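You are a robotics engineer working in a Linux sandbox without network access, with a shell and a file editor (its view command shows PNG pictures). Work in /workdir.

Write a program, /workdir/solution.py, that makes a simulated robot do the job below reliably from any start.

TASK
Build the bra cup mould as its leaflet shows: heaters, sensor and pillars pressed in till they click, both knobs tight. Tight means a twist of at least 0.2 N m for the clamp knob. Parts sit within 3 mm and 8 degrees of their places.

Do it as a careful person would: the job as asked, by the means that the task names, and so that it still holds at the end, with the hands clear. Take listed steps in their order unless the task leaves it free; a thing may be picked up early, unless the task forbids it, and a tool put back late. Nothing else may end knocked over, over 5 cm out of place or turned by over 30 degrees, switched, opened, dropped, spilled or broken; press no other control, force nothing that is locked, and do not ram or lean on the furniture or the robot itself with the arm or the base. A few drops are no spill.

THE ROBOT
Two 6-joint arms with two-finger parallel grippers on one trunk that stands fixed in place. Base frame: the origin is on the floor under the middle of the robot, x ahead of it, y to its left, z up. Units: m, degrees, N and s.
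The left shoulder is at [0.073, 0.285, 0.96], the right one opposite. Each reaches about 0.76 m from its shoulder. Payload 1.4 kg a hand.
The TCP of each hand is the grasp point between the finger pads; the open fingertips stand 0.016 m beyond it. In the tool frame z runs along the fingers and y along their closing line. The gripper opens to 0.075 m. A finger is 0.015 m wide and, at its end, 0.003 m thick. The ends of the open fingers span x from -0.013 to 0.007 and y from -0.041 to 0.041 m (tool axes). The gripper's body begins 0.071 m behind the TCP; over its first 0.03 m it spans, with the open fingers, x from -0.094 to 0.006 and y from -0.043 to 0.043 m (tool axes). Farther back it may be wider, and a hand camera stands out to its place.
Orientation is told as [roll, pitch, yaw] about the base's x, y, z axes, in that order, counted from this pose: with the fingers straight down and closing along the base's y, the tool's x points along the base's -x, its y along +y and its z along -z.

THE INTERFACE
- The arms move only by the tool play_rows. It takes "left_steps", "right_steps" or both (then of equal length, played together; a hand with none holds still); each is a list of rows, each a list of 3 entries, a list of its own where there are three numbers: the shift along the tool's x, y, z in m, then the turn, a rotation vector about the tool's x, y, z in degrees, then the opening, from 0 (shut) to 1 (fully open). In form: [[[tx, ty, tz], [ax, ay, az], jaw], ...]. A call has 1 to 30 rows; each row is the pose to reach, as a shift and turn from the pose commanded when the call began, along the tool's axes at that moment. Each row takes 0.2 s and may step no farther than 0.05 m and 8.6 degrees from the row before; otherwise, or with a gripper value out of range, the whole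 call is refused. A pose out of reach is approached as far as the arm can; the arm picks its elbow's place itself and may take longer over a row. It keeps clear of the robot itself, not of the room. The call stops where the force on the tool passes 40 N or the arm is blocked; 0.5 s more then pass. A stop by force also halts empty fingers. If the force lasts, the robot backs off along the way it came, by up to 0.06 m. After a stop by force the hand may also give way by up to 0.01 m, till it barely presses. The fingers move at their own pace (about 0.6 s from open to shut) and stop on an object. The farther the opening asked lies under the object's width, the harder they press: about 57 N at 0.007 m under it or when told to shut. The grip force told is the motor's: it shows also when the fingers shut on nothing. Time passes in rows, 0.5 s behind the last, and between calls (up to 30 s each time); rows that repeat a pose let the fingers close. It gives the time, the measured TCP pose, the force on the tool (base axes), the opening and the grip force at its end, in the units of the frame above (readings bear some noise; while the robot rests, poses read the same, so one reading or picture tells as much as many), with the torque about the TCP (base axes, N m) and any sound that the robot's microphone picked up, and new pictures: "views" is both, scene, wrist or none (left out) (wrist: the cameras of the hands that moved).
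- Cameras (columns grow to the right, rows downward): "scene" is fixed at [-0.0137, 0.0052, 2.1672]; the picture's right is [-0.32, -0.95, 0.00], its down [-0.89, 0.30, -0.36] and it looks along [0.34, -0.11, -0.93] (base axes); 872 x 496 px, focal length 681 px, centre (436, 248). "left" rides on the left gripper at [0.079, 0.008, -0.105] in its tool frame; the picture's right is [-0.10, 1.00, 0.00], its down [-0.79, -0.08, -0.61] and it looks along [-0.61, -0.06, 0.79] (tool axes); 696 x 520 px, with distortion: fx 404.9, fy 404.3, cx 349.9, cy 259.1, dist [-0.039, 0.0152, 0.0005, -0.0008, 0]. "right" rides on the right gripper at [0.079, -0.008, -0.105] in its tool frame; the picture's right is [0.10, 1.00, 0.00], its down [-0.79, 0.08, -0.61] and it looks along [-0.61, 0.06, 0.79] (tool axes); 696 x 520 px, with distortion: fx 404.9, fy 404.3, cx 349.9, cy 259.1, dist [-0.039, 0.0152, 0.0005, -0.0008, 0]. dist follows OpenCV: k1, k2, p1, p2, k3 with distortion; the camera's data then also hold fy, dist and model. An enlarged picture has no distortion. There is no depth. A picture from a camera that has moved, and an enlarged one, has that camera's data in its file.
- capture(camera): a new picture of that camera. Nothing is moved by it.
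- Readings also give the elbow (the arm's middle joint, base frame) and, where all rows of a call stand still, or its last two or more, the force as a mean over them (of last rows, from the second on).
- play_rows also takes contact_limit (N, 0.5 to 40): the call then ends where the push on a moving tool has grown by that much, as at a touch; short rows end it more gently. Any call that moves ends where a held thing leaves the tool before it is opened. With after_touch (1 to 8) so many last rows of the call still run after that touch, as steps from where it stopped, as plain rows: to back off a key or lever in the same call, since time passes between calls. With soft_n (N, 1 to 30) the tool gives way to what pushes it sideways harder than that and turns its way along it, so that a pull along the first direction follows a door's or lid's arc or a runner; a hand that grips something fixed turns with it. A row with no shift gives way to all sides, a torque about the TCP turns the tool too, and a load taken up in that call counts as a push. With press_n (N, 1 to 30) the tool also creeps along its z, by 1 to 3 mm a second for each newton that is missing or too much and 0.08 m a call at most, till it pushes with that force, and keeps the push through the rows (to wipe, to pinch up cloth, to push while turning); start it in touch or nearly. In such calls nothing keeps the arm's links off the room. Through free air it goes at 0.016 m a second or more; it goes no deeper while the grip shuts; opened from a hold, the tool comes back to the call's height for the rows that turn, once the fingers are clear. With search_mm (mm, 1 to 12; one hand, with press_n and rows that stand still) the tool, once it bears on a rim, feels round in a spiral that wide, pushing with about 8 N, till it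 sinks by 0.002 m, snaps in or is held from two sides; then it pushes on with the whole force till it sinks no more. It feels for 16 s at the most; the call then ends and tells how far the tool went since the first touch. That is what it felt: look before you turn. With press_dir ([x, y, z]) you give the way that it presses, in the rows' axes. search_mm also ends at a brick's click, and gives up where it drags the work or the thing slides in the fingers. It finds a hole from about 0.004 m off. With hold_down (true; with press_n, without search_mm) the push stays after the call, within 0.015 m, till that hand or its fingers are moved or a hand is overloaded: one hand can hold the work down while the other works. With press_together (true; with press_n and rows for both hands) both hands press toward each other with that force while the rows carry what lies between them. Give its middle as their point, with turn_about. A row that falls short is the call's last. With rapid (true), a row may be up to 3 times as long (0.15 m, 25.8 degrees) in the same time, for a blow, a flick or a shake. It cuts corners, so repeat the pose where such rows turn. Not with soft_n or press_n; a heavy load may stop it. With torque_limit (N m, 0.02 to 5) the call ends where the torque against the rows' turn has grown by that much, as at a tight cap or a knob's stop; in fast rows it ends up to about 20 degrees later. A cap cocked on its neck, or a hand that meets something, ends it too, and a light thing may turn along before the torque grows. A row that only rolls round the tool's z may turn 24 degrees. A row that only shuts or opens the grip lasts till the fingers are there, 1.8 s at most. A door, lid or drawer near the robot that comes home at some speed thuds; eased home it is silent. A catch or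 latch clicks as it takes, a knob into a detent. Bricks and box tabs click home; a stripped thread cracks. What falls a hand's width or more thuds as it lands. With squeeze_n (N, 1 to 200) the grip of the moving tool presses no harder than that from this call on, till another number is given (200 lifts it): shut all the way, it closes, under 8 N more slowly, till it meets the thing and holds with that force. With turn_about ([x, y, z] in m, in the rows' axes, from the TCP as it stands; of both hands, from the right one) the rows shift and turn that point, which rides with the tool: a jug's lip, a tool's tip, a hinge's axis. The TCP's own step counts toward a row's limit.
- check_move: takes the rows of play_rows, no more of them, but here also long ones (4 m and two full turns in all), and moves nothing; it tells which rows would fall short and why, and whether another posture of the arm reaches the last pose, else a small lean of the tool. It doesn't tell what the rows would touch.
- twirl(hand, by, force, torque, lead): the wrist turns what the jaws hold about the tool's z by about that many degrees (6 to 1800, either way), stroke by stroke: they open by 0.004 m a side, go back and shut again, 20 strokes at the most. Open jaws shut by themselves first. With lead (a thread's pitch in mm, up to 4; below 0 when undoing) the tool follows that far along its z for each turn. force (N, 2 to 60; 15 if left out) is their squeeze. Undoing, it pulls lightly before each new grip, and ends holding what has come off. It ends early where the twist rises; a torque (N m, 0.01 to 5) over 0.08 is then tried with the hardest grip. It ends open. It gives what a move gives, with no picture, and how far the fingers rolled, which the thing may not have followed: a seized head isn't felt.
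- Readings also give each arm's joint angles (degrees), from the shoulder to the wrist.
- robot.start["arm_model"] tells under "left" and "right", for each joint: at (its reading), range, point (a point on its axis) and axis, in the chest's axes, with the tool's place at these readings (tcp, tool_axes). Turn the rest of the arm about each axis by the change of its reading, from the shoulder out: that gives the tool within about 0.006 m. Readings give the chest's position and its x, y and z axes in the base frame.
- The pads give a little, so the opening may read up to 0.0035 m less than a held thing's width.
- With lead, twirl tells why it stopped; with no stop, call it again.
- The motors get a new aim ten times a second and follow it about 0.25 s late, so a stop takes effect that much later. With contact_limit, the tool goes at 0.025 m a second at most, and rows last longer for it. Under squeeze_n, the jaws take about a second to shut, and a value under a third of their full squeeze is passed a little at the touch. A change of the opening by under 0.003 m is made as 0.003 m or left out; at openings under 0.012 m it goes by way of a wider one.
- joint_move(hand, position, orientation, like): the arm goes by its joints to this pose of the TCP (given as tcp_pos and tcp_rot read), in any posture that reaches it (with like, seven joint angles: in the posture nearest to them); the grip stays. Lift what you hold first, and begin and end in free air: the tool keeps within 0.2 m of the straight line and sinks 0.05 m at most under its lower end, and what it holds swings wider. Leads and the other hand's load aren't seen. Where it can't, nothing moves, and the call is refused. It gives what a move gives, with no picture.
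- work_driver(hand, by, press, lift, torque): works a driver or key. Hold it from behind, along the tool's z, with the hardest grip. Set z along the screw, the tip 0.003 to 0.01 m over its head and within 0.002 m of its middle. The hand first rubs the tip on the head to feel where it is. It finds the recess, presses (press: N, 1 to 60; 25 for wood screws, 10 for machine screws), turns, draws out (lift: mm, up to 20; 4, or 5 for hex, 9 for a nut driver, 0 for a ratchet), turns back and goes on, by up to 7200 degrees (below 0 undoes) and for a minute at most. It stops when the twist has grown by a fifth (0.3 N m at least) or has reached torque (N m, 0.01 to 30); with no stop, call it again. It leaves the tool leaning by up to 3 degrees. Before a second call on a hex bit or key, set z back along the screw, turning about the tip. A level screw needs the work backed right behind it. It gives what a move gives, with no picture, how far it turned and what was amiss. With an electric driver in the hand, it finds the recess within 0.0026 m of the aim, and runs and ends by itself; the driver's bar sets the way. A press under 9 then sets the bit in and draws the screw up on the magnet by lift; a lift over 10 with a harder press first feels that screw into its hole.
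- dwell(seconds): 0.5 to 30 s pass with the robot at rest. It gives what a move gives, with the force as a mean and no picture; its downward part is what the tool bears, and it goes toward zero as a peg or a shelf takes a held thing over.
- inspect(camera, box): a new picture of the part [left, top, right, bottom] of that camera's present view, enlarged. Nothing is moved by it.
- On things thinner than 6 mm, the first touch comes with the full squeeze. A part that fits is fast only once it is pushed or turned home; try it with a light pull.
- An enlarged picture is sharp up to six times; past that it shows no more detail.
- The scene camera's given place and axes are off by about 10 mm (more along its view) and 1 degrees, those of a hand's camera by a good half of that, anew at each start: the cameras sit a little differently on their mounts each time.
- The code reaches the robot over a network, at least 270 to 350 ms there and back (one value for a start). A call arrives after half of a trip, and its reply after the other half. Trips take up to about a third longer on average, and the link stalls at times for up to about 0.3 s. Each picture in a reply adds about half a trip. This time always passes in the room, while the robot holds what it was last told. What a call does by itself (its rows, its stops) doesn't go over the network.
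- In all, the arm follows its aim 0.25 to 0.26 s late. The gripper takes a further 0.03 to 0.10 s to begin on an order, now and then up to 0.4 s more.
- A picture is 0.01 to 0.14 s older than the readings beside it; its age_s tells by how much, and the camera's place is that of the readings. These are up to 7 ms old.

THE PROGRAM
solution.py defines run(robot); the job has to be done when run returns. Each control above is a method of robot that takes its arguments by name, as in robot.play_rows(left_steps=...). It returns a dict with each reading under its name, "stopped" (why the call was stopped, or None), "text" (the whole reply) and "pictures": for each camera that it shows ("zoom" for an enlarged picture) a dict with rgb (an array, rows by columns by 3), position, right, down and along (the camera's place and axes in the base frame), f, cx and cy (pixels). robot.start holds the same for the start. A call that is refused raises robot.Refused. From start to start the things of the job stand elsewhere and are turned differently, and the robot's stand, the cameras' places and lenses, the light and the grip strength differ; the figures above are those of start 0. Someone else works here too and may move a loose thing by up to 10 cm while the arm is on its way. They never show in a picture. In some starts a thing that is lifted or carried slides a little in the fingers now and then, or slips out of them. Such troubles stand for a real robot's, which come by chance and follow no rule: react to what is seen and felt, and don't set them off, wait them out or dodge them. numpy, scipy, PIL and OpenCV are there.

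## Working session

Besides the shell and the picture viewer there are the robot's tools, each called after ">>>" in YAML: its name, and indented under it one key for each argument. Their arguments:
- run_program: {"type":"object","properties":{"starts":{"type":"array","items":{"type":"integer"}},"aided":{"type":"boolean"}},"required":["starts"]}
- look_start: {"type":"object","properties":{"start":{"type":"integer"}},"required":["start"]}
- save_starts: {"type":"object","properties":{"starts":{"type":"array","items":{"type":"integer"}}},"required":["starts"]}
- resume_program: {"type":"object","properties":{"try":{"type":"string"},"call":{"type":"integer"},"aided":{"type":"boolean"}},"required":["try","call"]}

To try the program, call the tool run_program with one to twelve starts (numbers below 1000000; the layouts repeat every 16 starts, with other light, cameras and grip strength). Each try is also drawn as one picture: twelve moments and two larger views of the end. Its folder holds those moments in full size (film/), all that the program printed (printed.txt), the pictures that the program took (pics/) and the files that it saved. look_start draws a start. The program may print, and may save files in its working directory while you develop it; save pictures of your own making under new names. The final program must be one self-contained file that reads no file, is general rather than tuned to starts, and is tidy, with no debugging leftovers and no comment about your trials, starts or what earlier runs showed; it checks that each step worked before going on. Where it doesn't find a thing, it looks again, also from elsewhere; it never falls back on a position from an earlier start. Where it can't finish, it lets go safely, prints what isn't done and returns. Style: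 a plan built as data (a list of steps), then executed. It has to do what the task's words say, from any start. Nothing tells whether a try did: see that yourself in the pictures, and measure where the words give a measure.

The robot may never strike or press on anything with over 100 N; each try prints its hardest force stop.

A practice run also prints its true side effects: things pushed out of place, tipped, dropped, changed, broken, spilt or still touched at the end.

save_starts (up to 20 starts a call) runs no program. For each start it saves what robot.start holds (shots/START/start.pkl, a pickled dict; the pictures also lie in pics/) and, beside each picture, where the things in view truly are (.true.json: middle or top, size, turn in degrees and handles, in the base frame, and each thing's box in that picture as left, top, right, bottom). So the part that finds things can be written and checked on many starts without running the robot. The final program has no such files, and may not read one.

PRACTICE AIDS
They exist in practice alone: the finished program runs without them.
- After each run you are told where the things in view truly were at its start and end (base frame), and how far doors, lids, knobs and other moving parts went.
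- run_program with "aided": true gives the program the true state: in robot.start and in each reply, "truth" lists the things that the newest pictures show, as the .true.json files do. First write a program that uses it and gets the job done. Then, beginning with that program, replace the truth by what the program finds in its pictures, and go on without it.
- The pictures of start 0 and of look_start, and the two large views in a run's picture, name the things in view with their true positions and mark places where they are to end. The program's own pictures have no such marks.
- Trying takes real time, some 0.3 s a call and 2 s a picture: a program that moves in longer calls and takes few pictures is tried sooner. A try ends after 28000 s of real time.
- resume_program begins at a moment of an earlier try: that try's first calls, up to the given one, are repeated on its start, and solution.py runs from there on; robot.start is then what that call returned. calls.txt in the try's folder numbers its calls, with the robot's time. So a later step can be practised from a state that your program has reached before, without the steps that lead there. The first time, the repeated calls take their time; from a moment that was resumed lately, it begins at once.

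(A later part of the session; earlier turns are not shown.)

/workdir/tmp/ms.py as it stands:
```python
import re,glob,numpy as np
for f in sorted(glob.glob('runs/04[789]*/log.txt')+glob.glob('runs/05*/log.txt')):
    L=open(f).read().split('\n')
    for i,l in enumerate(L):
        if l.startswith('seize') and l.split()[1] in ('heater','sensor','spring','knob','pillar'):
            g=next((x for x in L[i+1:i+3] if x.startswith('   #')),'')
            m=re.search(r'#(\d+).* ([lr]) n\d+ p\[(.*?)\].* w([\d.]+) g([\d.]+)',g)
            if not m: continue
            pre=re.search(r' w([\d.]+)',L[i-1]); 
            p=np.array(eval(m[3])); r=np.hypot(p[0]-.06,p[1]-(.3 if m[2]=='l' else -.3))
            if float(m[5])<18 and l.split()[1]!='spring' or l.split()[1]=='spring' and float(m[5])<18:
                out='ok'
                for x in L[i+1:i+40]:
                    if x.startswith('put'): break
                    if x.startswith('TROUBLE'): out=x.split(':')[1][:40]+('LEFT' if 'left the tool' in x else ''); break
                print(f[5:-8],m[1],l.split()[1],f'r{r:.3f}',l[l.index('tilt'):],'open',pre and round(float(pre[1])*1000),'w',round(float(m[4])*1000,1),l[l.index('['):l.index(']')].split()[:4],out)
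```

>>> run_program:
  starts: [112,115,108,105,111,104,106,102,110,113,114,103]
  aided: false

```text
start 112: the program ran to its end; ended at 1104 s after 401 calls; force stops 1, the hardest at 40 N; side effects: none; picture: runs/053_start112/film.png
truly, at the start (base frame, m): die spring middle [0.323, -0.084, 0.763], turned 53.0 degrees; die spring middle [0.608, -0.129, 0.763], turned -62.0 degrees; die spring middle [0.396, -0.47, 0.763], turned -11.0 degrees; die spring middle [0.476, -0.676, 0.763], turned 38.0 degrees; cup die middle [0.377, 0.274, 0.769], turned -96.0 degrees; cup die middle [0.336, 0.057, 0.77], turned -179.0 degrees; clamp frame middle [0.55, 0.125, 0.766], turned -90.0 degrees; guide pillar middle [0.573, -0.387, 0.787], turned -100.0 degrees; guide pillar middle [0.565, -0.436, 0.787], turned -100.0 degrees; guide pillar middle [0.557, -0.486, 0.787], turned -100.0 degrees; guide pillar middle [0.548, -0.535, 0.787], turned -100.0 degrees; heater cartridge middle [0.3, -0.511, 0.748], turned -29.0 degrees; heater cartridge middle [0.377, -0.376, 0.748], turned 174.0 degrees; heater cartridge middle [0.748, -0.465, 0.748], turned -130.0 degrees; heater cartridge middle [0.678, -0.613, 0.748], turned 131.0 degrees; heat sensor middle [0.703, -0.492, 0.746], turned 175.0 degrees
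truly, at the end (base frame, m): die spring middle [0.323, -0.084, 0.763], turned 53.0 degrees; die spring middle [0.608, -0.129, 0.763], turned -62.0 degrees; die spring middle [0.396, -0.47, 0.763], turned -11.0 degrees; die spring middle [0.476, -0.676, 0.763], turned 38.0 degrees; cup die middle [0.377, 0.274, 0.769], turned -96.0 degrees; cup die middle [0.336, 0.057, 0.77], turned -179.0 degrees; clamp frame middle [0.55, 0.125, 0.766], turned -90.0 degrees; guide pillar middle [0.527, -0.4, 0.787], turned -94.0 degrees; guide pillar middle [0.522, -0.451, 0.787], turned -103.0 degrees; guide pillar middle [0.52, -0.5, 0.787], turned -94.0 degrees; guide pillar middle [0.515, -0.551, 0.787], turned -90.0 degrees; heater cartridge middle [0.424, -0.121, 0.764], turned 75.0 degrees; heater cartridge middle [0.556, -0.249, 0.764], turned 150.0 degrees; heater cartridge middle [0.556, -0.121, 0.764], turned 36.0 degrees; heater cartridge middle [0.424, -0.249, 0.764], turned -138.0 degrees; heat sensor middle [0.751, -0.519, 0.747], turned 6.0 degrees
fit sensor 1 of 1: the fingers missed the sensor
fit sensor 1 of 1: no grasp takes a sensor to its place
fit sensor 1 of 1: no grasp takes a sensor to its place
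fit sensor 1 of 1: no grasp takes a sensor to its place
fit sensor 1 of 1: no grasp takes a sensor to its place
fit sensor 1 of 1: no grasp takes a sensor to its place
fit sensor 1 of 1: no grasp takes a sensor to its place
fit sensor 1 of 1: no grasp takes a sensor to its place
fit sensor 1 of 1: no grasp takes a sensor to its place
fit sensor 1 of 1: no grasp takes a sensor to its place
fit sensor 1 of 1: no grasp takes a sensor to its place
fit sensor 1 of 1: no grasp takes a sensor to its place
fit sensor 1 of 1: no grasp takes a sensor to its place
fit sensor 1 of 1: no grasp takes a sensor to its place
fit sensor 1 of 1: no grasp takes a sensor to its place
TOO MANY

start 115: the program ran to its end; ended at 2039 s after 775 calls; force stops 0; side effects: none; picture: runs/053_start115/film.png
truly, at the start (base frame, m): die spring middle [0.426, -0.501, 0.763], turned 33.0 degrees; die spring middle [0.356, -0.33, 0.763], turned 55.0 degrees; die spring middle [0.696, -0.52, 0.763], turned -4.0 degrees; die spring middle [0.383, -0.251, 0.763], turned 96.0 degrees; cup die middle [0.327, 0.232, 0.78], turned -92.0 degrees; cup die middle [0.323, 0.092, 0.78], turned -92.0 degrees; clamp frame middle [0.591, 0.331, 0.766], turned -21.0 degrees; guide pillar middle [0.58, -0.285, 0.787], turned -90.0 degrees; guide pillar middle [0.58, -0.335, 0.787], turned -90.0 degrees; guide pillar middle [0.58, -0.385, 0.787], turned -90.0 degrees; guide pillar middle [0.58, -0.435, 0.787], turned -90.0 degrees; heater cartridge middle [0.443, -0.435, 0.748], turned -171.0 degrees; heater cartridge middle [0.373, -0.077, 0.748], turned 149.0 degrees; heater cartridge middle [0.733, -0.447, 0.748], turned 133.0 degrees; heater cartridge middle [0.675, -0.323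, 0.748], turned 5.0 degrees; heat sensor middle [0.325, -0.458, 0.746], turned 55.0 degrees
truly, at the end (base frame, m): die spring middle [0.552, 0.037, 0.785], turned 33.0 degrees; die spring middle [0.429, 0.037, 0.785], turned 121.0 degrees; die spring middle [0.428, -0.208, 0.785], turned 75.0 degrees; die spring middle [0.551, -0.207, 0.785], turned 29.0 degrees; cup die middle [0.49, -0.021, 0.778], turned -70.0 degrees; cup die middle [0.49, -0.149, 0.778], turned -109.0 degrees; clamp frame middle [0.491, -0.084, 0.822], turned -90.0 degrees; guide pillar middle [0.428, 0.037, 0.788], turned -46.0 degrees; guide pillar middle [0.552, -0.207, 0.788], turned -90.0 degrees; guide pillar middle [0.428, -0.207, 0.788], turned -64.0 degrees; guide pillar middle [0.552, 0.037, 0.788], turned -77.0 degrees; heater cartridge middle [0.424, -0.021, 0.764], turned 120.0 degrees; heater cartridge middle [0.424, -0.149, 0.764], turned 60.0 degrees; clamp knob middle [0.552, -0.085, 0.821], turned 56.0 degrees; clamp knob middle [0.428, -0.085, 0.821], turned 51.0 degrees; die block middle [0.326, 0.16, 0.752], turned -92.0 degrees
fit heater 2 of 4: the heater is not where it was
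END 775 cpu 244 MB 368

start 108: the program ran to its end; ended at 2436 s after 920 calls; force stops 0; side effects: none; picture: runs/053_start108/film.png
truly, at the start (base frame, m): die spring middle [0.303, -0.01, 0.763], turned 175.0 degrees; die spring middle [0.425, -0.278, 0.763], turned 94.0 degrees; die spring middle [0.435, -0.367, 0.763], turned -43.0 degrees; die spring middle [0.409, -0.497, 0.763], turned -153.0 degrees; cup die middle [0.338, 0.331, 0.78], turned -84.0 degrees; cup die middle [0.354, 0.192, 0.78], turned -84.0 degrees; clamp frame middle [0.582, 0.326, 0.765], turned -168.0 degrees; guide pillar middle [0.588, -0.276, 0.787], turned -91.0 degrees; guide pillar middle [0.587, -0.326, 0.787], turned -91.0 degrees; guide pillar middle [0.586, -0.376, 0.787], turned -91.0 degrees; guide pillar middle [0.585, -0.426, 0.787], turned -91.0 degrees; heater cartridge middle [0.374, -0.56, 0.748], turned 110.0 degrees; heater cartridge middle [0.329, -0.468, 0.748], turned 58.0 degrees; heater cartridge middle [0.731, -0.404, 0.748], turned 117.0 degrees; heater cartridge middle [0.378, -0.335, 0.748], turned 63.0 degrees; heat sensor middle [0.567, -0.535, 0.746], turned 103.0 degrees
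truly, at the end (base frame, m): die spring middle [0.552, 0.037, 0.785], turned -145.0 degrees; die spring middle [0.427, 0.037, 0.785], turned -27.0 degrees; die spring middle [0.551, -0.207, 0.785], turned -39.0 degrees; die spring middle [0.427, -0.207, 0.785], turned -172.0 degrees; cup die middle [0.49, -0.149, 0.778], turned 128.0 degrees; cup die middle [0.489, -0.021, 0.778], turned -37.0 degrees; clamp frame middle [0.489, -0.084, 0.822], turned 90.0 degrees; guide pillar middle [0.552, 0.037, 0.788], turned -47.0 degrees; guide pillar middle [0.552, -0.207, 0.788], turned -75.0 degrees; guide pillar middle [0.428, 0.037, 0.788], turned -45.0 degrees; guide pillar middle [0.428, -0.207, 0.788], turned 89.0 degrees; heater cartridge middle [0.424, -0.149, 0.764], turned -125.0 degrees; heater cartridge middle [0.424, -0.021, 0.764], turned -57.0 degrees; clamp knob middle [0.552, -0.085, 0.821], turned -160.0 degrees; clamp knob middle [0.428, -0.085, 0.821], turned 138.0 degrees; die block middle [0.343, 0.262, 0.752], turned -83.0 degrees
fit sensor 1 of 1: the sensor is not where it was
fit knob 1 of 2: the knob does not find its seat
END 920 cpu 248 MB 358

start 105: the program ran to its end; ended at 2191 s after 836 calls; force stops 0; side effects: none; picture: runs/053_start105/film.png
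truly, at the start (base frame, m): die spring middle [0.448, -0.502, 0.763], turned 6.0 degrees; die spring middle [0.424, -0.321, 0.763], turned 25.0 degrees; die spring middle [0.752, -0.446, 0.763], turned 146.0 degrees; die spring middle [0.415, -0.66, 0.763], turned 41.0 degrees; cup die middle [0.405, 0.244, 0.77], turned -40.0 degrees; cup die middle [0.469, 0.091, 0.78], turned -94.0 degrees; clamp frame middle [0.637, 0.13, 0.766], turned -95.0 degrees; guide pillar middle [0.67, -0.374, 0.787], turned -89.0 degrees; guide pillar middle [0.671, -0.424, 0.787], turned -89.0 degrees; guide pillar middle [0.672, -0.474, 0.787], turned -89.0 degrees; guide pillar middle [0.673, -0.524, 0.787], turned -89.0 degrees; heater cartridge middle [0.449, -0.46, 0.748], turned 72.0 degrees; heater cartridge middle [0.527, -0.561, 0.748], turned -63.0 degrees; heater cartridge middle [0.434, -0.599, 0.748], turned -152.0 degrees; heater cartridge middle [0.721, -0.385, 0.748], turned 158.0 degrees; heat sensor middle [0.515, -0.478, 0.746], turned -20.0 degrees
truly, at the end (base frame, m): die spring middle [0.527, -0.063, 0.785], turned -39.0 degrees; die spring middle [0.527, -0.307, 0.785], turned 125.0 degrees; die spring middle [0.652, -0.063, 0.785], turned 86.0 degrees; cup die middle [0.589, -0.249, 0.778], turned -107.0 degrees; cup die middle [0.59, -0.121, 0.778], turned -119.0 degrees; clamp frame middle [0.59, -0.185, 0.822], turned -90.0 degrees; guide pillar middle [0.652, -0.063, 0.788], turned -103.0 degrees; guide pillar middle [0.652, -0.307, 0.788], turned -64.0 degrees; guide pillar middle [0.528, -0.063, 0.788], turned -27.0 degrees; guide pillar middle [0.528, -0.307, 0.788], turned -30.0 degrees; heater cartridge middle [0.524, -0.121, 0.764],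 turned 45.0 degrees; heater cartridge middle [0.524, -0.249, 0.764], turned -105.0 degrees; heat sensor middle [0.56, -0.185, 0.764], turned 89.0 degrees; clamp knob middle [0.528, -0.185, 0.821], turned 161.0 degrees; clamp knob middle [0.652, -0.185, 0.821], turned 20.0 degrees
fit pillar 2 of 4: the pillar has slipped out
END 836 cpu 232 MB 304

start 111: the program ran to its end; ended at 2390 s after 893 calls; force stops 0; side effects: none; picture: runs/053_start111/film.png
truly, at the start (base frame, m): die spring middle [0.671, -0.299, 0.763], turned -81.0 degrees; die spring middle [0.288, 0.031, 0.763], turned 11.0 degrees; die spring middle [0.253, -0.095, 0.763], turned 34.0 degrees; die spring middle [0.607, -0.3, 0.763], turned 176.0 degrees; cup die middle [0.247, 0.439, 0.77], turned -141.0 degrees; cup die middle [0.237, 0.125, 0.769], turned -80.0 degrees; clamp frame middle [0.519, 0.364, 0.766], turned -1.0 degrees; guide pillar middle [0.53, -0.185, 0.787], turned -90.0 degrees; guide pillar middle [0.53, -0.235, 0.787], turned -90.0 degrees; guide pillar middle [0.53, -0.285, 0.787], turned -90.0 degrees; guide pillar middle [0.53, -0.335, 0.787], turned -90.0 degrees; heater cartridge middle [0.557, -0.068, 0.748], turned -153.0 degrees; heater cartridge middle [0.365, -0.474, 0.748], turned 31.0 degrees; heater cartridge middle [0.368, -0.319, 0.748], turned -109.0 degrees; heater cartridge middle [0.615, -0.446, 0.748], turned 166.0 degrees; clamp knob middle [0.318, -0.036, 0.747], turned -13.0 degrees
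truly, at the end (base frame, m): die spring middle [0.378, -0.108, 0.785], turned -7.0 degrees; die spring middle [0.502, 0.137, 0.785], turned 113.0 degrees; die spring middle [0.377, 0.138, 0.785], turned 78.0 degrees; die spring middle [0.502, -0.108, 0.785], turned -147.0 degrees; cup die middle [0.44, -0.048, 0.778], turned 103.0 degrees; cup die middle [0.439, 0.079, 0.778], turned -34.0 degrees; clamp frame middle [0.439, 0.014, 0.822], turned -90.0 degrees; guide pillar middle [0.378, -0.107, 0.788], turned -60.0 degrees; guide pillar middle [0.502, -0.107, 0.788], turned -75.0 degrees; guide pillar middle [0.378, 0.137, 0.788], turned -46.0 degrees; guide pillar middle [0.502, 0.137, 0.788], turned -73.0 degrees; heater cartridge middle [0.374, 0.079, 0.764], turned 39.0 degrees; heater cartridge middle [0.374, -0.049, 0.764], turned -134.0 degrees; clamp knob middle [0.378, 0.015, 0.821], turned -129.0 degrees; clamp knob middle [0.502, 0.015, 0.821], turned 35.0 degrees; die block middle [0.272, 0.279, 0.752], turned -89.0 degrees
fit sensor 1 of 1: the fingers missed the sensor
fit knob 1 of 2: the knob does not find its seat
fit knob 1 of 2: the knob does not find its seat
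END 893 cpu 269 MB 313

start 104: the program ran to its end; ended at 2351 s after 850 calls; force stops 0; side effects: none; picture: runs/053_start104/film.png
truly, at the start (base frame, m): die spring middle [0.658, -0.437, 0.763], turned -73.0 degrees; die spring middle [0.329, 0.086, 0.763], turned 64.0 degrees; die spring middle [0.345, -0.052, 0.763], turned -165.0 degrees; die spring middle [0.378, -0.414, 0.763], turned 5.0 degrees; cup die middle [0.295, 0.561, 0.77], turned -159.0 degrees; cup die middle [0.334, 0.222, 0.77], turned 6.0 degrees; clamp frame middle [0.533, 0.364, 0.766], turned -90.0 degrees; guide pillar middle [0.58, -0.135, 0.787], turned -90.0 degrees; guide pillar middle [0.58, -0.185, 0.787], turned -90.0 degrees; guide pillar middle [0.58, -0.235, 0.787], turned -90.0 degrees; guide pillar middle [0.58, -0.285, 0.787], turned -90.0 degrees; heater cartridge middle [0.697, -0.195, 0.748], turned -139.0 degrees; heater cartridge middle [0.62, -0.139, 0.748], turned -8.0 degrees; heater cartridge middle [0.365, -0.352, 0.748], turned 175.0 degrees; heater cartridge middle [0.43, -0.124, 0.748], turned -159.0 degrees; heat sensor middle [0.417, -0.182, 0.746], turned -110.0 degrees
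truly, at the end (base frame, m): die spring middle [0.427, -0.058, 0.785], turned 22.0 degrees; die spring middle [0.551, 0.187, 0.785], turned 152.0 degrees; die spring middle [0.427, 0.187, 0.785], turned 156.0 degrees; die spring middle [0.552, -0.058, 0.785], turned 30.0 degrees; cup die middle [0.489, 0.129, 0.778], turned 80.0 degrees; cup die middle [0.489, 0.001, 0.778], turned 41.0 degrees; clamp frame middle [0.491, 0.064, 0.822], turned -90.0 degrees; guide pillar middle [0.552, -0.057, 0.788], turned 43.0 degrees; guide pillar middle [0.428, -0.057, 0.788], turned -75.0 degrees; guide pillar middle [0.552, 0.187, 0.788], turned -41.0 degrees; guide pillar middle [0.428, 0.187, 0.788], turned -60.0 degrees; heater cartridge middle [0.424, 0.001, 0.764], turned -175.0 degrees; heater cartridge middle [0.424, 0.129, 0.764], turned 119.0 degrees; clamp knob middle [0.552, 0.065, 0.821], turned 80.0 degrees; clamp knob middle [0.428, 0.065, 0.821], turned -38.0 degrees; die block middle [0.35, 0.393, 0.752], turned -84.0 degrees
fit heater 2 of 4: the heater is not where it was
fit heater 2 of 4: the left arm finds no free way
END 850 cpu 294 MB 337

start 106: the program ran to its end; ended at 2206 s after 810 calls; force stops 1, the hardest at 40 N; side effects: none; picture: runs/053_start106/film.png
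truly, at the start (base frame, m): die spring middle [0.641, -0.46, 0.763], turned 113.0 degrees; die spring middle [0.272, -0.397, 0.763], turned 110.0 degrees; die spring middle [0.279, -0.195, 0.763], turned 133.0 degrees; die spring middle [0.316, -0.355, 0.763], turned 108.0 degrees; cup die middle [0.323, 0.36, 0.77], turned 60.0 degrees; cup die middle [0.266, -0.027, 0.768], turned -106.0 degrees; clamp frame middle [0.486, 0.26, 0.766], turned -86.0 degrees; guide pillar middle [0.499, -0.272, 0.787], turned -83.0 degrees; guide pillar middle [0.505, -0.322, 0.787], turned -83.0 degrees; guide pillar middle [0.511, -0.372, 0.787], turned -83.0 degrees; guide pillar middle [0.516, -0.421, 0.787], turned -83.0 degrees; heater cartridge middle [0.404, -0.386, 0.748], turned -175.0 degrees; heater cartridge middle [0.364, -0.285, 0.748], turned -48.0 degrees; heater cartridge middle [0.249, -0.13, 0.748], turned -156.0 degrees; heater cartridge middle [0.606, -0.381, 0.748], turned 12.0 degrees; heat sensor middle [0.584, -0.552, 0.746], turned 101.0 degrees
truly, at the end (base frame, m): die spring middle [0.377, -0.208, 0.785], turned -146.0 degrees; die spring middle [0.377, 0.036, 0.785], turned -134.0 degrees; die spring middle [0.501, -0.207, 0.785], turned 161.0 degrees; die spring middle [0.502, 0.036, 0.785], turned 113.0 degrees; cup die middle [0.44, -0.149, 0.778], turned -60.0 degrees; cup die middle [0.44, -0.021, 0.778], turned -89.0 degrees; clamp frame middle [0.441, -0.084, 0.822], turned -90.0 degrees; guide pillar middle [0.502, 0.037, 0.788], turned 1.0 degrees; guide pillar middle [0.378, -0.207, 0.788], turned 105.0 degrees; guide pillar middle [0.502, -0.207, 0.788], turned -14.0 degrees; guide pillar middle [0.378, 0.037, 0.788], turned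 16.0 degrees; heater cartridge middle [0.374, -0.021, 0.764], turned -53.0 degrees; heater cartridge middle [0.374, -0.149, 0.764], turned 24.0 degrees; clamp knob middle [0.378, -0.085, 0.821], turned 31.0 degrees; clamp knob middle [0.502, -0.085, 0.821], turned 83.0 degrees; die block middle [0.318, 0.209, 0.752], turned -92.0 degrees
END 809 cpu 256 MB 378

start 102: the program ran to its end; ended at 5223 s after 1801 calls; force stops 0; side effects: none; picture: runs/053_start102/film.png
truly, at the start (base frame, m): die spring middle [0.336, -0.289, 0.763], turned 168.0 degrees; die spring middle [0.269, -0.31, 0.763], turned -16.0 degrees; die spring middle [0.282, 0.018, 0.763], turned 12.0 degrees; die spring middle [0.483, -0.552, 0.763], turned 78.0 degrees; cup die middle [0.324, 0.423, 0.77], turned 8.0 degrees; cup die middle [0.324, 0.188, 0.78], turned -83.0 degrees; clamp frame middle [0.566, 0.376, 0.766], turned -17.0 degrees; guide pillar middle [0.495, -0.238, 0.787], turned -97.0 degrees; guide pillar middle [0.489, -0.288, 0.787], turned -97.0 degrees; guide pillar middle [0.482, -0.337, 0.787], turned -97.0 degrees; guide pillar middle [0.476, -0.387, 0.787], turned -97.0 degrees; heater cartridge middle [0.241, -0.254, 0.748], turned 41.0 degrees; heater cartridge middle [0.648, -0.284, 0.748], turned 3.0 degrees; heater cartridge middle [0.283, -0.047, 0.748], turned -167.0 degrees; heater cartridge middle [0.315, -0.108, 0.748], turned 149.0 degrees; heat sensor middle [0.588, -0.283, 0.746], turned -47.0 degrees
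truly, at the end (base frame, m): die spring middle [0.502, -0.158, 0.785], turned -149.0 degrees; die spring middle [0.377, -0.157, 0.785], turned -11.0 degrees; die spring middle [0.501, 0.087, 0.785], turned 87.0 degrees; die spring middle [0.379, 0.088, 0.785], turned -140.0 degrees; cup die middle [0.439, -0.099, 0.778], turned -79.0 degrees; cup die middle [0.439, 0.029, 0.778], turned -80.0 degrees; clamp frame middle [0.44, -0.035, 0.822], turned -90.0 degrees; guide pillar middle [0.378, 0.087, 0.788], turned -91.0 degrees; guide pillar middle [0.378, -0.157, 0.788], turned 102.0 degrees; guide pillar middle [0.502, -0.157, 0.788], turned 120.0 degrees; guide pillar middle [0.502, 0.087, 0.788], turned -105.0 degrees; heater cartridge middle [0.374, 0.029, 0.764], turned 89.0 degrees; heater cartridge middle [0.374, -0.099, 0.764], turned -166.0 degrees; heater cartridge middle [0.506, -0.099, 0.764], turned -144.0 degrees; clamp knob middle [0.502, -0.035, 0.821], turned 61.0 degrees; clamp knob middle [0.443, -0.099, 0.779], turned 152.0 degrees
fit knob 2 of 2: the knob is not in its seat
fit knob 2 of 2: the knob is not in its seat
fit knob 2 of 2: no knob is in sight
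fit knob 2 of 2: no knob is in sight
fit knob 2 of 2: no knob is in sight
fit knob 2 of 2: no knob is in sight
fit knob 2 of 2: no knob is in sight
fit knob 2 of 2: no knob is in sight
fit knob 2 of 2: no knob is in sight
fit knob 2 of 2: no knob is in sight
fit knob 2 of 2: no knob is in sight
fit knob 2 of 2: no knob is in sight
fit knob 2 of 2: no knob is in sight
fit knob 2 of 2: no knob is in sight
fit knob 2 of 2: no knob is in sight
TOO MANY

start 110: the program ran to its end; ended at 3150 s after 1331 calls; force stops 0; side effects: none; picture: runs/053_start110/film.png
truly, at the start (base frame, m): die spring middle [0.432, -0.051, 0.763], turned 165.0 degrees; die spring middle [0.761, -0.318, 0.763], turned 148.0 degrees; die spring middle [0.412, -0.474, 0.763], turned -124.0 degrees; die spring middle [0.417, -0.285, 0.763], turned 143.0 degrees; cup die middle [0.489, 0.411, 0.77], turned -179.0 degrees; cup die middle [0.395, 0.148, 0.771], turned 39.0 degrees; clamp frame middle [0.65, 0.275, 0.766], turned -90.0 degrees; guide pillar middle [0.68, -0.235, 0.787], turned -90.0 degrees; guide pillar middle [0.68, -0.285, 0.787], turned -90.0 degrees; guide pillar middle [0.68, -0.335, 0.787], turned -90.0 degrees; guide pillar middle [0.68, -0.385, 0.787], turned -90.0 degrees; heater cartridge middle [0.402, -0.139, 0.748], turned 69.0 degrees; heater cartridge middle [0.479, -0.313, 0.748], turned 98.0 degrees; heater cartridge middle [0.512, -0.556, 0.748], turned 178.0 degrees; heater cartridge middle [0.46, -0.194, 0.748], turned 175.0 degrees; heat sensor middle [0.532, -0.323, 0.746], turned -164.0 degrees
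truly, at the end (base frame, m): die spring middle [0.652, 0.088, 0.785], turned 135.0 degrees; die spring middle [0.526, -0.157, 0.785], turned 170.0 degrees; die spring middle [0.652, -0.157, 0.785], turned 10.0 degrees; die spring middle [0.527, 0.087, 0.785], turned -93.0 degrees; cup die middle [0.589, -0.098, 0.778], turned 85.0 degrees; cup die middle [0.589, 0.03, 0.778], turned -117.0 degrees; clamp frame middle [0.589, -0.034, 0.822], turned -90.0 degrees; guide pillar middle [0.651, -0.157, 0.788], turned -90.0 degrees; guide pillar middle [0.527, 0.087, 0.788], turned -57.0 degrees; guide pillar middle [0.651, 0.087, 0.788], turned -105.0 degrees; guide pillar middle [0.527, -0.157, 0.788], turned -62.0 degrees; heater cartridge middle [0.523, -0.099, 0.764], turned -128.0 degrees; heater cartridge middle [0.523, 0.029, 0.764], turned -3.0 degrees; heat sensor middle [0.559, -0.035, 0.764], turned -177.0 degrees; clamp knob middle [0.651, -0.035, 0.821], turned -120.0 degrees; clamp knob middle [0.527, -0.035, 0.821], turned 166.0 degrees
fit pillar 1 of 4: the pillar has slipped out
fit pillar 3 of 4: the pillar does not come free
fit pillar 3 of 4: the hand does not get to the pillar
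fit spring 3 of 4: the spring does not find its seat
fit spring 3 of 4: the spring is not where it was
fit spring 4 of 4: the right arm does not reach
fit knob 1 of 2: the knob does not find its seat
fit knob 1 of 2: the knob does not find its seat
fit knob 2 of 2: the fingers have lost the knob
fit knob 2 of 2: the left arm was stopped: out of reach
END 1331 cpu 301 MB 327

start 113: the program ran to its end; ended at 2164 s after 824 calls; force stops 0; side effects: none; picture: runs/053_start113/film.png
truly, at the start (base frame, m): die spring middle [0.42, -0.038, 0.763], turned -19.0 degrees; die spring middle [0.358, 0.065, 0.763], turned 41.0 degrees; die spring middle [0.65, -0.038, 0.763], turned 116.0 degrees; die spring middle [0.44, -0.189, 0.763], turned 126.0 degrees; cup die middle [0.443, 0.443, 0.78], turned -83.0 degrees; cup die middle [0.383, 0.288, 0.77], turned -37.0 degrees; clamp frame middle [0.605, 0.425, 0.766], turned 91.0 degrees; guide pillar middle [0.619, -0.176, 0.787], turned -97.0 degrees; guide pillar middle [0.614, -0.225, 0.787], turned -97.0 degrees; guide pillar middle [0.608, -0.275, 0.787], turned -97.0 degrees; guide pillar middle [0.602, -0.325, 0.787], turned -97.0 degrees; heater cartridge middle [0.598, -0.464, 0.748], turned 153.0 degrees; heater cartridge middle [0.409, 0.018, 0.748], turned -94.0 degrees; heater cartridge middle [0.437, -0.347, 0.748], turned 166.0 degrees; heater cartridge middle [0.482, -0.447, 0.748], turned 16.0 degrees; heat sensor middle [0.391, -0.146, 0.746], turned -62.0 degrees
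truly, at the end (base frame, m): die spring middle [0.471, 0.134, 0.785], turned -33.0 degrees; die spring middle [0.476, -0.111, 0.785], turned 150.0 degrees; die spring middle [0.6, -0.109, 0.785], turned 68.0 degrees; cup die middle [0.535, 0.077, 0.778], turned -155.0 degrees; cup die middle [0.537, -0.051, 0.778], turned 118.0 degrees; clamp frame middle [0.537, 0.012, 0.822], turned 91.0 degrees; guide pillar middle [0.476, -0.11, 0.788], turned -118.0 degrees; guide pillar middle [0.6, -0.108, 0.788], turned -117.0 degrees; guide pillar middle [0.472, 0.134, 0.788], turned -87.0 degrees; guide pillar middle [0.596, 0.136, 0.788], turned -108.0 degrees; heater cartridge middle [0.471, -0.052, 0.764], turned -133.0 degrees; heater cartridge middle [0.469, 0.076, 0.764], turned 61.0 degrees; heat sensor middle [0.506, 0.012, 0.764], turned -164.0 degrees; clamp knob middle [0.474, 0.012, 0.821], turned -77.0 degrees; clamp knob middle [0.598, 0.014, 0.821], turned -176.0 degrees; die block middle [0.451, 0.375, 0.752], turned -82.0 degrees
fit spring 3 of 4: the spring has slipped out
fit knob 2 of 2: the knob is not where it was
END 824 cpu 225 MB 286

start 114: the program ran to its end; ended at 2212 s after 837 calls; force stops 0; side effects: none; picture: runs/053_start114/film.png
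truly, at the start (base frame, m): die spring middle [0.556, -0.452, 0.763], turned 170.0 degrees; die spring middle [0.416, -0.186, 0.763], turned 143.0 degrees; die spring middle [0.435, -0.392, 0.763], turned -4.0 degrees; die spring middle [0.496, -0.411, 0.763], turned 24.0 degrees; cup die middle [0.434, 0.317, 0.77], turned 150.0 degrees; cup die middle [0.413, -0.014, 0.768], turned 91.0 degrees; clamp frame middle [0.732, 0.228, 0.766], turned 2.0 degrees; guide pillar middle [0.702, -0.353, 0.787], turned -91.0 degrees; guide pillar middle [0.701, -0.403, 0.787], turned -91.0 degrees; guide pillar middle [0.701, -0.453, 0.787], turned -91.0 degrees; guide pillar middle [0.7, -0.503, 0.787], turned -91.0 degrees; heater cartridge middle [0.412, -0.136, 0.748], turned 101.0 degrees; heater cartridge middle [0.469, -0.227, 0.748], turned 70.0 degrees; heater cartridge middle [0.492, -0.348, 0.748], turned -63.0 degrees; heater cartridge middle [0.468, -0.611, 0.748], turned 152.0 degrees; heat sensor middle [0.468, -0.501, 0.746], turned -51.0 degrees
truly, at the end (base frame, m): die spring middle [0.528, -0.013, 0.785], turned 177.0 degrees; die spring middle [0.653, -0.013, 0.785], turned 149.0 degrees; die spring middle [0.528, -0.256, 0.785], turned -154.0 degrees; cup die middle [0.589, -0.199, 0.778], turned 72.0 degrees; cup die middle [0.59, -0.071, 0.778], turned 115.0 degrees; clamp frame middle [0.59, -0.134, 0.822], turned -90.0 degrees; guide pillar middle [0.652, -0.013, 0.788], turned -47.0 degrees; guide pillar middle [0.651, -0.257, 0.788], turned -61.0 degrees; guide pillar middle [0.528, -0.013, 0.788], turned -45.0 degrees; guide pillar middle [0.527, -0.257, 0.788], turned -46.0 degrees; heater cartridge middle [0.524, -0.199, 0.764],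 turned 179.0 degrees; heater cartridge middle [0.524, -0.071, 0.764], turned 103.0 degrees; heat sensor middle [0.56, -0.135, 0.764], turned 89.0 degrees; clamp knob middle [0.652, -0.135, 0.821], turned 10.0 degrees; clamp knob middle [0.528, -0.135, 0.821], turned -14.0 degrees
fit spring 3 of 4: the right arm was stopped: stopped in row 5 (right hand): the held thing left the tool; the commanded pose is now the measured one
END 837 cpu 214 MB 272

start 103: the program ran to its end; ended at 2241 s after 807 calls; force stops 0; side effects: none; picture: runs/053_start103/film.png
truly, at the start (base frame, m): die spring middle [0.313, 0.048, 0.763], turned 141.0 degrees; die spring middle [0.405, -0.295, 0.763], turned 14.0 degrees; die spring middle [0.284, -0.163, 0.763], turned -179.0 degrees; die spring middle [0.645, -0.401, 0.763], turned -31.0 degrees; cup die middle [0.3, 0.312, 0.78], turned -91.0 degrees; cup die middle [0.298, 0.172, 0.78], turned -91.0 degrees; clamp frame middle [0.508, 0.321, 0.766], turned -3.0 degrees; guide pillar middle [0.53, -0.285, 0.787], turned -90.0 degrees; guide pillar middle [0.53, -0.335, 0.787], turned -90.0 degrees; guide pillar middle [0.53, -0.385, 0.787], turned -90.0 degrees; guide pillar middle [0.53, -0.435, 0.787], turned -90.0 degrees; heater cartridge middle [0.239, -0.182, 0.748], turned -175.0 degrees; heater cartridge middle [0.315, -0.239, 0.748], turned -28.0 degrees; heater cartridge middle [0.551, -0.144, 0.748], turned -16.0 degrees; heater cartridge middle [0.32, -0.394, 0.748], turned 114.0 degrees; heat sensor middle [0.599, -0.486, 0.746], turned -145.0 degrees
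truly, at the end (base frame, m): die spring middle [0.502, 0.038, 0.785], turned 1.0 degrees; die spring middle [0.501, -0.207, 0.785], turned -2.0 degrees; die spring middle [0.377, 0.037, 0.785], turned -140.0 degrees; die spring middle [0.378, -0.206, 0.785], turned 52.0 degrees; cup die middle [0.44, -0.021, 0.778], turned -98.0 degrees; cup die middle [0.44, -0.149, 0.778], turned -99.0 degrees; clamp frame middle [0.441, -0.084, 0.822], turned -90.0 degrees; guide pillar middle [0.502, 0.037, 0.788], turned -43.0 degrees; guide pillar middle [0.378, 0.037, 0.788], turned -45.0 degrees; guide pillar middle [0.502, -0.207, 0.788], turned 89.0 degrees; guide pillar middle [0.378, -0.207, 0.788], turned 105.0 degrees; heater cartridge middle [0.374, -0.149, 0.764], turned 15.0 degrees; heater cartridge middle [0.374, -0.021, 0.765], turned -31.0 degrees; clamp knob middle [0.502, -0.085, 0.821], turned -24.0 degrees; clamp knob middle [0.378, -0.085, 0.821], turned 110.0 degrees; die block middle [0.302, 0.241, 0.752], turned -92.0 degrees
END 807 cpu 258 MB 281
```

```bash
cd /workdir; cat dev/src/85_knobs.py; for s in 102 108 111 110; do echo == $s; python3 dev/sum.py 053_start$s | grep knob | cut -c1-420; done
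```

```text
# ------------------------------------------------------------------ turning the knobs

PITCH = 1.25 * MM
NOTCH = 7.5 * DEG  # the turn of one row
TWIST = 0.33  # the twist at which a knob is tight for sure, in N m


def known_gap(bench, T):
    """How far a knob at a pose is over the frame."""
    return (inverse(bench.mould.pose) @ T)[2, 3] - (FRAME_TOP - PLATE_TOP)


def swing(bench, arm, knob, grasp):
    """The tool's poses, seen from a knob, through which a grasp has room to turn it clockwise all the way down."""
    tools = rot("z", -np.arange(0, 4 * np.pi, NOTCH)) @ grasp.pose
    q = arm.solve(raised(knob.pose, -known_gap(bench, knob.pose)) @ tools)
    balls = hand_balls(arm, grasp.opening)
    free = np.minimum(arm.room(q), arm.room(arm.solve(knob.pose @ tools))) > 4 * DEG
    free[free] = clearance(arm, q[free], bench.obstacles(arm, [knob]), balls[balls[:, 2] < -0.01]) > 3 * MM
    runs = np.split(np.arange(len(q)), np.flatnonzero(np.diff(free)) + 1)
    return tools[max((run for run in runs if free[run[0]]), key=len, default=[])]


def plan_strokes(bench, knob):
    """The arm and grasp that turn a knob best, and the tool's poses of one stroke."""
    options = []
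    for arm, grasp in itertools.product(bench.arms, KNOB.grasps):
        tools = swing(bench, arm, knob, grasp)
        tools = tools[max(0, len(tools) - 20) // 2:][:20]
        if len(tools) > 3:
            cost = room_costs(bench, arm, knob, grasp, knob.pose @ tools[None, len(tools) // 2], 0.0)[0]
            options.append((cost + grasp.cost + 50 / len(tools) + bench.chance.uniform(0, 0.3 + 0.3 * bench.setbacks), arm, grasp, tools))
    if not options or not np.isfinite(min(option[0] for option in options)):
        raise Trouble("no hand has room to turn the knob")
    return min(options, key=lambda option: option[0])[1:]


def knob_gap(bench, arm, knob):
    """Look how far a knob still is over the frame."""
    pictures = [bench.look(arm)]
    bench.place_host(bench.mould, pictures[0])
    pictures += bench.watch(arm, bench.mould, knob.middle)
    twists, others = freedom([0.7, 0.7, 2], [0.1] * 3), bench.solids([knob, bench.mould])
    fit = max((fit_outline(pictures, KNOB.shape, raised(knob.pose, height * MM), twists, 2 * MM, others) for height in (0, -3, 3)),
              key=lambda fit: fit.support)
    known, seen = known_gap(bench, knob.pose), known_gap(bench, fit.pose)
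    gap = max(seen, 0.0) if fit.support > 0.45 else known
    log("knob", round(fit.support, 2), len(pictures), round(known / MM, 1), round(seen / MM, 1))  # dev
    knob.pose = raised(knob.pose, gap - known)
    return gap


def tighten(bench, knob):
    """Turn a knob stroke by stroke till it is down and has resisted three strokes; tell whether it did.

    A long stroke ends where the twist rises. The last ones are short and not stopped, so that their twist can be read.
    """
    arm, grasp, tools = plan_strokes(bench, knob)
    at = middle = len(tools) // 2
    arm.grasp, twists, misses = grasp, [], 0
    bench.travel(arm, [arm.reach(knob.pose @ tools[at] @ BACK)], grasp.opening)
    gap = knob_gap(bench, arm, knob)
    arm.line(knob.pose @ tools[at], 0.008)
    for stroke in range(30 + int(18 * np.pi / NOTCH / len(tools))):
        short = twists or gap < 2.2 * MM
        half = 2 + len(twists) // 4 if twists else 4
        notches = np.clip(middle + np.minimum(np.arange(-half, half + 2), half - 1), 0, len(tools) - 1) if short else np.arange(len(tools))
        back = np.linspace(at, notches[0], abs(at - notches[0]) + 1).round().astype(int)
        arm.follow(arm.reach(knob.pose @ tools[np.r_[back, notches[0]]]), opening=grasp.opening)
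        log("back", mm(difference(arm.tool, knob.pose @ tools[notches[0]])))  # dev
        arm.settle(knob.pose @ tools[notches[0]], 5 * MM, 2)
        free = arm.push(knob.pose @ tools[notches], 2, opening=0.0, squeeze_n=200, **{} if short else {"torque_limit": 0.6})
        twist, held = arm.reply[arm.side + "_torque"][2], abs(arm.width - grasp.width) < 7 * MM
        at = angle_between(arm.tool[:3, 1], (knob.pose @ tools)[:, :3, 1]).argmin()
        log("stroke", stroke, arm.side, notches[0], at, notches[-1], free, arm.width, twist, arm.heard, mm(difference(arm.tool, knob.pose @ tools[at])))  # dev
        misses = 0 if held else misses + 1
        if misses > 1:
            raise Trouble("the fingers have lost the knob")
        if misses:
            continue
        advance = np.clip(gap, 0, max(at - notches[0], 0) * NOTCH / (2 * np.pi) * PITCH)
        knob.pose, gap = raised(knob.pose, -advance), gap - advance
        twists = twists + [twist] if twist > TWIST / 2 or not free else []
        tight = np.sum(np.greater(twists, TWIST)) > 2
        if tight or stroke % 7 == 6:
            gap = knob_gap(bench, arm, knob)
        knob.done = tight and gap < 2.5 * MM
        if knob.done or len(twists) > 8:
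            break
    withdraw(bench, arm)
    return knob.done
== 102
#560 knob r tilt20 h0.67 H0.86(3mm,0d) pecks 3 h0.68 H0.87 pecks 7 put-0.7  | sits knob 0.93 118 2. 0.9 -1.5 1.6
#656 knob r tilt0 h0.79 H0.82(4mm,0d) pecks 0 put2.4  | sits knob 0.22 114 0.6 -0.1 -3.8 0 | sits knob 0.2 91 0.1 -0.4 -2.2 0.1 | sits knob 0.12 85 -0.7 -0.4 -2. 0. | sits knob 0.21 73 0. -0.7 -1.4 0.1 !!675 the knob is not in its seat 
#692 knob r tilt0 h0.76 H0.62(4mm,1d) pecks 0 put0.5  | sits knob 0.13 115 0.1 -0.5 -3.6 0 | sits knob 0.27 92 -0.8 -1.2 -1.5 0 | sits knob 0.18 100 0.3 0.3 2.6 0.1 | sits knob 0.19 74 -0.3 -0.3 -1.5 0 !!711 the knob is not in its seat  !!864 no knob is in sight  !!933 no knob is in sight  !!1014 no knob is in sight  !!1094 no knob is in sight  !!1178 no knob is in sight  !!1259 no knob is in sight  !!1339 no knob is
== 108
#645 knob r tilt20 h0.56 H0.78(3mm,0d) pecks 3 h0.56 H0.79(3mm,0d) pecks 8 h0.57 H0.81(3mm,0d) pecks 14 h0.58 H0.78(3mm,0d) pecks 19 !!693 the knob does not find its seat  H0.85(3mm,0d) H0.91(3mm,0d) put-0.1  | locate plate 0.7 516 0.8 0.3 1.7 -
#713 knob r tilt20 h0.62 H0.65(3mm,1d) pecks 3 h0.64 H0.66(3mm,0d) pecks 8 h0.63 H0.7(3mm,0d) pecks 14 h0.62 H0.71(3mm,0d) pecks 17 put-0.3  | sits knob 0.85 130 2.2 1.2 -1.4 1.
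#840 knob r tilt36 h0.68 H0.72 pecks 2 put0.3  | sits knob 0.89 131 2.2 -0.9 -0.3 0
== 111
#592 knob r tilt20 h0.61 H0.84 pecks 3 h0.65 H0.82 pecks 8 h0.68 H0.86 pecks 14 h0.69 H0.79 pecks 19 !!639 the knob does not find its seat  H0.81 H0.83 put-0.4  | locate plate 0.78 455 1.8 1.2 -0.6
#658 knob r tilt20 h0.65 H0.78 pecks 3 h0.62 H0.72 pecks 8 h0.62 H0.72 pecks 14 h0.65 H0.78 pecks 19 !!705 the knob does not find its seat  H0.79 H0.9(3mm,0d) put-0.9  | locate plate 0.69 676 2. 2.8 0.3 -
#725 knob r tilt20 h0.74 H0.69 pecks 1 put-0.9  | sits knob 0.89 105 1.1 0.3 -5.1 0.
#810 knob r tilt10 h0.68 H0.34 pecks 1 put1.6  | sits knob 0.93 111 -0.9 0.7 -4.3 1
== 110
#831 knob r tilt47 h0.53(4mm) H0.55(4mm,2d) pecks 3 h0.53 H0.69 pecks 8 h0.53 H0.74(1mm,4d) pecks 14 h0.55 H0.63(4mm,6d) pecks 19 !!882 the knob does not find its seat  H0.62(4mm,5d) H0.56(5mm,6d) put-1.2  | locate plate 0.76 615 -0.7 -1.2 0.
#901 knob r tilt47 h0.49 H0.64(3mm,1d) pecks 3 h0.54 H0.7(4mm,7d) pecks 8 h0.44 H0.75(4mm,7d) pecks 14 h0.39 H0.72(3mm,6d) pecks 19 !!952 the knob does not find its seat  H0.65(3mm,6d) H0.55(3mm,6d) put2.2  | locate plate 0.67 528 0.5 -4. 3.8 
#978 knob r tilt47 h0.54 H0.63(3mm,0d) pecks 2 put1.9  | sits knob 0.66 135 0.5 -0.8 1.2 0.
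#1210 knob r tilt30 h0.65 H0.76 pecks 0 put1.2  | sits knob 0.93 139 2. 1. -0.5 0.9 !!1234 the fingers have lost the knob  | sits knob 0.92 136 1.5 -1.5 -1.2 1 !!1260 the left arm was stopped: out of reach  | sits knob 0.59 64 -0.5 0.5 -0.8 1.
```

```bash
cd /workdir; python3 dev/sum.py 053_start112 | cut -c1-260; grep -n "^seize sensor" -B22 -A4 runs/053_start112/log.txt | cut -c1-200; python3 tmp/ms.py | grep ^053
```

```text
 | stray heater 737. -446. 748.  | drag -32. 0. 0. gap 11.5 swept 0 h0.76 h0.73
#116 pillar r tilt15 | locate rack 0.69 528 -0.8 2.9 0.3 
#130 heater r tilt51 put0.9  | stray heater 684. -594. 748.  | drag -10. -17. 0. gap -6.8 swept 0
#149 pillar r tilt15 | locate rack 0.56 336 -2.5 0.7 0.4 
#164 heater r tilt51 put2.0 
#177 heater r tilt53 h0.88 H1.0 pecks 0 p20 put0.2 snap
#198 heater r tilt45 h0.51 H0.82 pecks 0 put0.5 
#218 heater r tilt0 h0.97 H0.74 pecks 2 p20 put-0.5 snap
#241 heater r tilt32 h0.86 H0.84 pecks 0 p20 p26 put-0.6 snap
#267 heater r tilt0 H0.7 put0.2 
#281 heater r tilt53 h0.84 H0.79 pecks 0 p20 p26 put-1.0 snap
#303 sensor r tilt44 !!304 the fingers missed the sensor  h0.0 h0.46 h0.0 h0.56 !!313 no grasp takes a sensor to its place  h0.0 h1.0 !!319 no grasp takes a sensor to its place  h0.0 h0.96 !!325 no grasp takes a sensor to its place  h0.0 h1.0 !!331 no grasp ta
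450-peck 0 [ -0.3  -2.2 -13.7] drift [0. 0. 0.]
451-   #292 t833.9 play_rows r n3 p[0.4176, -0.256, 0.7762] F[-0.8, -0.8, 7.2] w0.0148 g57.2 
452-lowered 3.6
453-   #293 t836.1 play_rows r n7 p[0.4172, -0.2558, 0.7759] F[-0.2, 0.2, -0.7] w0.0148 g56.1 
454-press 20  None [-0.5  1.7 -2. ]
455-   #294 t838.4 play_rows r n7 p[0.4169, -0.2553, 0.7732] F[0.9, -0.4, 0.5] w0.0148 g57.1 heard: snap
456-press 26 snap None [-0.5  1.1 -4.5]
457-put heater height -1.0 heard snap
458-   #295 t839.4 play_rows r n1 p[0.4171, -0.2554, 0.7736] F[-0.9, 0.9, -2.2] w0.0148 g56.9 
459-   #296 t842.3 play_rows r n9 p[0.4188, -0.2912, 0.8189] F[0.8, 0.5, -1.7] w0.0319 g0.1 
460-CHECKPOINT 296
461-STEP fit sensor 1 of 1 296 cpu 173 wall 1712 MB 285 354
462-plan sensor 12.9 53 0r38:1.3 17r38:0.1 17r12:0.7 1r12:1.4
463-   #297 t852.6 play_rows r n30 p[0.6301, -0.4352, 0.9176] F[-0.1, 0.9, 0.3] w0.075 g0.0 
464-   #298 t853.8 play_rows r n2 p[0.6245, -0.4349, 0.8709] F[-3.1, -0.1, 1.0] w0.075 g0.0 
465-   #299 capture {'camera': 'right'}
466-recheck sensor 0.63 0.6 66 1.0 [-0.4 -1.  -0.6 -0.3  0.  -0.3]
467-   #300 t859.3 play_rows r n13 p[0.6516, -0.4883, 0.8011] F[-1.1, 1.1, 0.5] w0.0518 g0.1 
468-   #301 capture {'camera': 'right'}
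469-recheck sensor 0.57 0.61 102 1.0 [ 0.5  0.3 -0.9 -0.   0.   1.1]
470-   #302 t862.0 play_rows r n3 p[0.675, -0.4888, 0.7807] F[-5.0, 1.2, 1.6] w0.0518 g0.0 
471-   #303 t863.8 play_rows r n5 p[0.6936, -0.489, 0.7629] F[-4.0, 1.2, 1.1] w0.0518 g0.1 
472:seize sensor right miss [-1.1 -1.1 -0.3  0.3 -0.  -0.1] tilt 44
473-   #304 t867.8 play_rows r n1 p[0.6932, -0.4885, 0.7622] F[-0.2, -0.5, 0.8] w0.0 g29.1 
474-TROUBLE 304 fit sensor 1 of 1 : the fingers missed the sensor @ fit_part>move>carry>seize
475-   #305 t868.8 play_rows r n1 p[0.6934, -0.4892, 0.7641] F[-3.9, 1.1, -0.3] w0.0 g29.2 
476-   #306 t870.3 play_rows r n1 p[0.6937, -0.489, 0.7644] F[-0.7, -0.1, 0.3] w0.0515 g0.1 
053_start102 245 heater r0.585 tilt 31 open 48 w 36.3 ['[', '0.4', '-1.2', '-1.1'] ok
053_start102 286 sensor r0.522 tilt 15 open 25 w 12.1 ['[', '0.6', '0.1', '-0.5'] ok
053_start103 266 heater r0.513 tilt 16 open 48 w 37.1 ['[-0.', '1.4', '0.3', '-0.1'] ok
053_start103 309 sensor r0.571 tilt 33 open 52 w 36.2 ['[', '0.5', '0.2', '-0.5'] ok
053_start104 193 heater r0.580 tilt 24 open 49 w 20.8 ['[', '0.4', '-1.1', '0.2'] ok
053_start104 360 heater r0.643 tilt 47 open 52 w 36.1 ['[-1.', '-0.7', '-0.5', '0.2'] ok
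053_start105 145 heater r0.663 tilt 47 open 52 w 36.5 ['[-0.', '1.', '0.1', '0.'] ok
053_start105 280 heater r0.583 tilt 40 open 45 w 36.2 ['[', '1.7', '-0.8', '-0.3'] ok
053_start105 567 spring r0.701 tilt 56 open 29 w 20.2 ['[', '0.4', '1.1', '-0.8'] ok
053_start106 121 heater r0.354 tilt 32 open 52 w 36.2 ['[-0.4', '-1.4', '1.', '0.1'] ok
053_start106 257 heater r0.551 tilt 18 open 32 w 15.0 ['[-0.6', '0.4', '1.3', '0.3'] ok
053_start108 129 heater r0.676 tilt 48 open 26 w 14.9 ['[', '0.5', '1.4', '3.5'] ok
053_start110 442 pillar r0.651 tilt 39 open 28 w 27.9 ['[-19.2', '2.4', '-6.5', '-0.6']  the hand does not get to the pillar @ f
053_start110 731 spring r0.703 tilt 58 open 30 w 19.5 ['[-2.6', '0.3', '0.', '-0.1'] ok
053_start111 209 heater r0.556 tilt 20 open 52 w 36.3 ['[-1.2', '-0.', '-0.7', '-0.1'] ok
053_start111 255 heater r0.578 tilt 24 open 51 w 36.0 ['[-2.8', '-3.4', '1.2', '0.3'] ok
053_start111 296 sensor r0.480 tilt 8 open 47 w 20.7 ['[', '0.4', '2.7', '-1.1'] ok
053_start112 131 heater r0.694 tilt 51 open 44 w 23.0 ['[', '1.1', '-1.3', '0.3'] ok
053_start112 165 heater r0.682 tilt 51 open 47 w 36.7 ['[', '1.7', '1.3', '0.1'] ok
053_start113 266 heater r0.566 tilt 22 open 47 w 36.1 ['[', '0.6', '0.5', '-1.1'] ok
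053_start115 123 heater r0.683 tilt 55 open 48 w 19.2 ['[', '0.4', '1.', '-0.3'] ok
053_start115 258 heater r0.614 tilt 31 open 54 w 37.2 ['[-0.6', '0.5', '0.2', '-0.1'] ok
```

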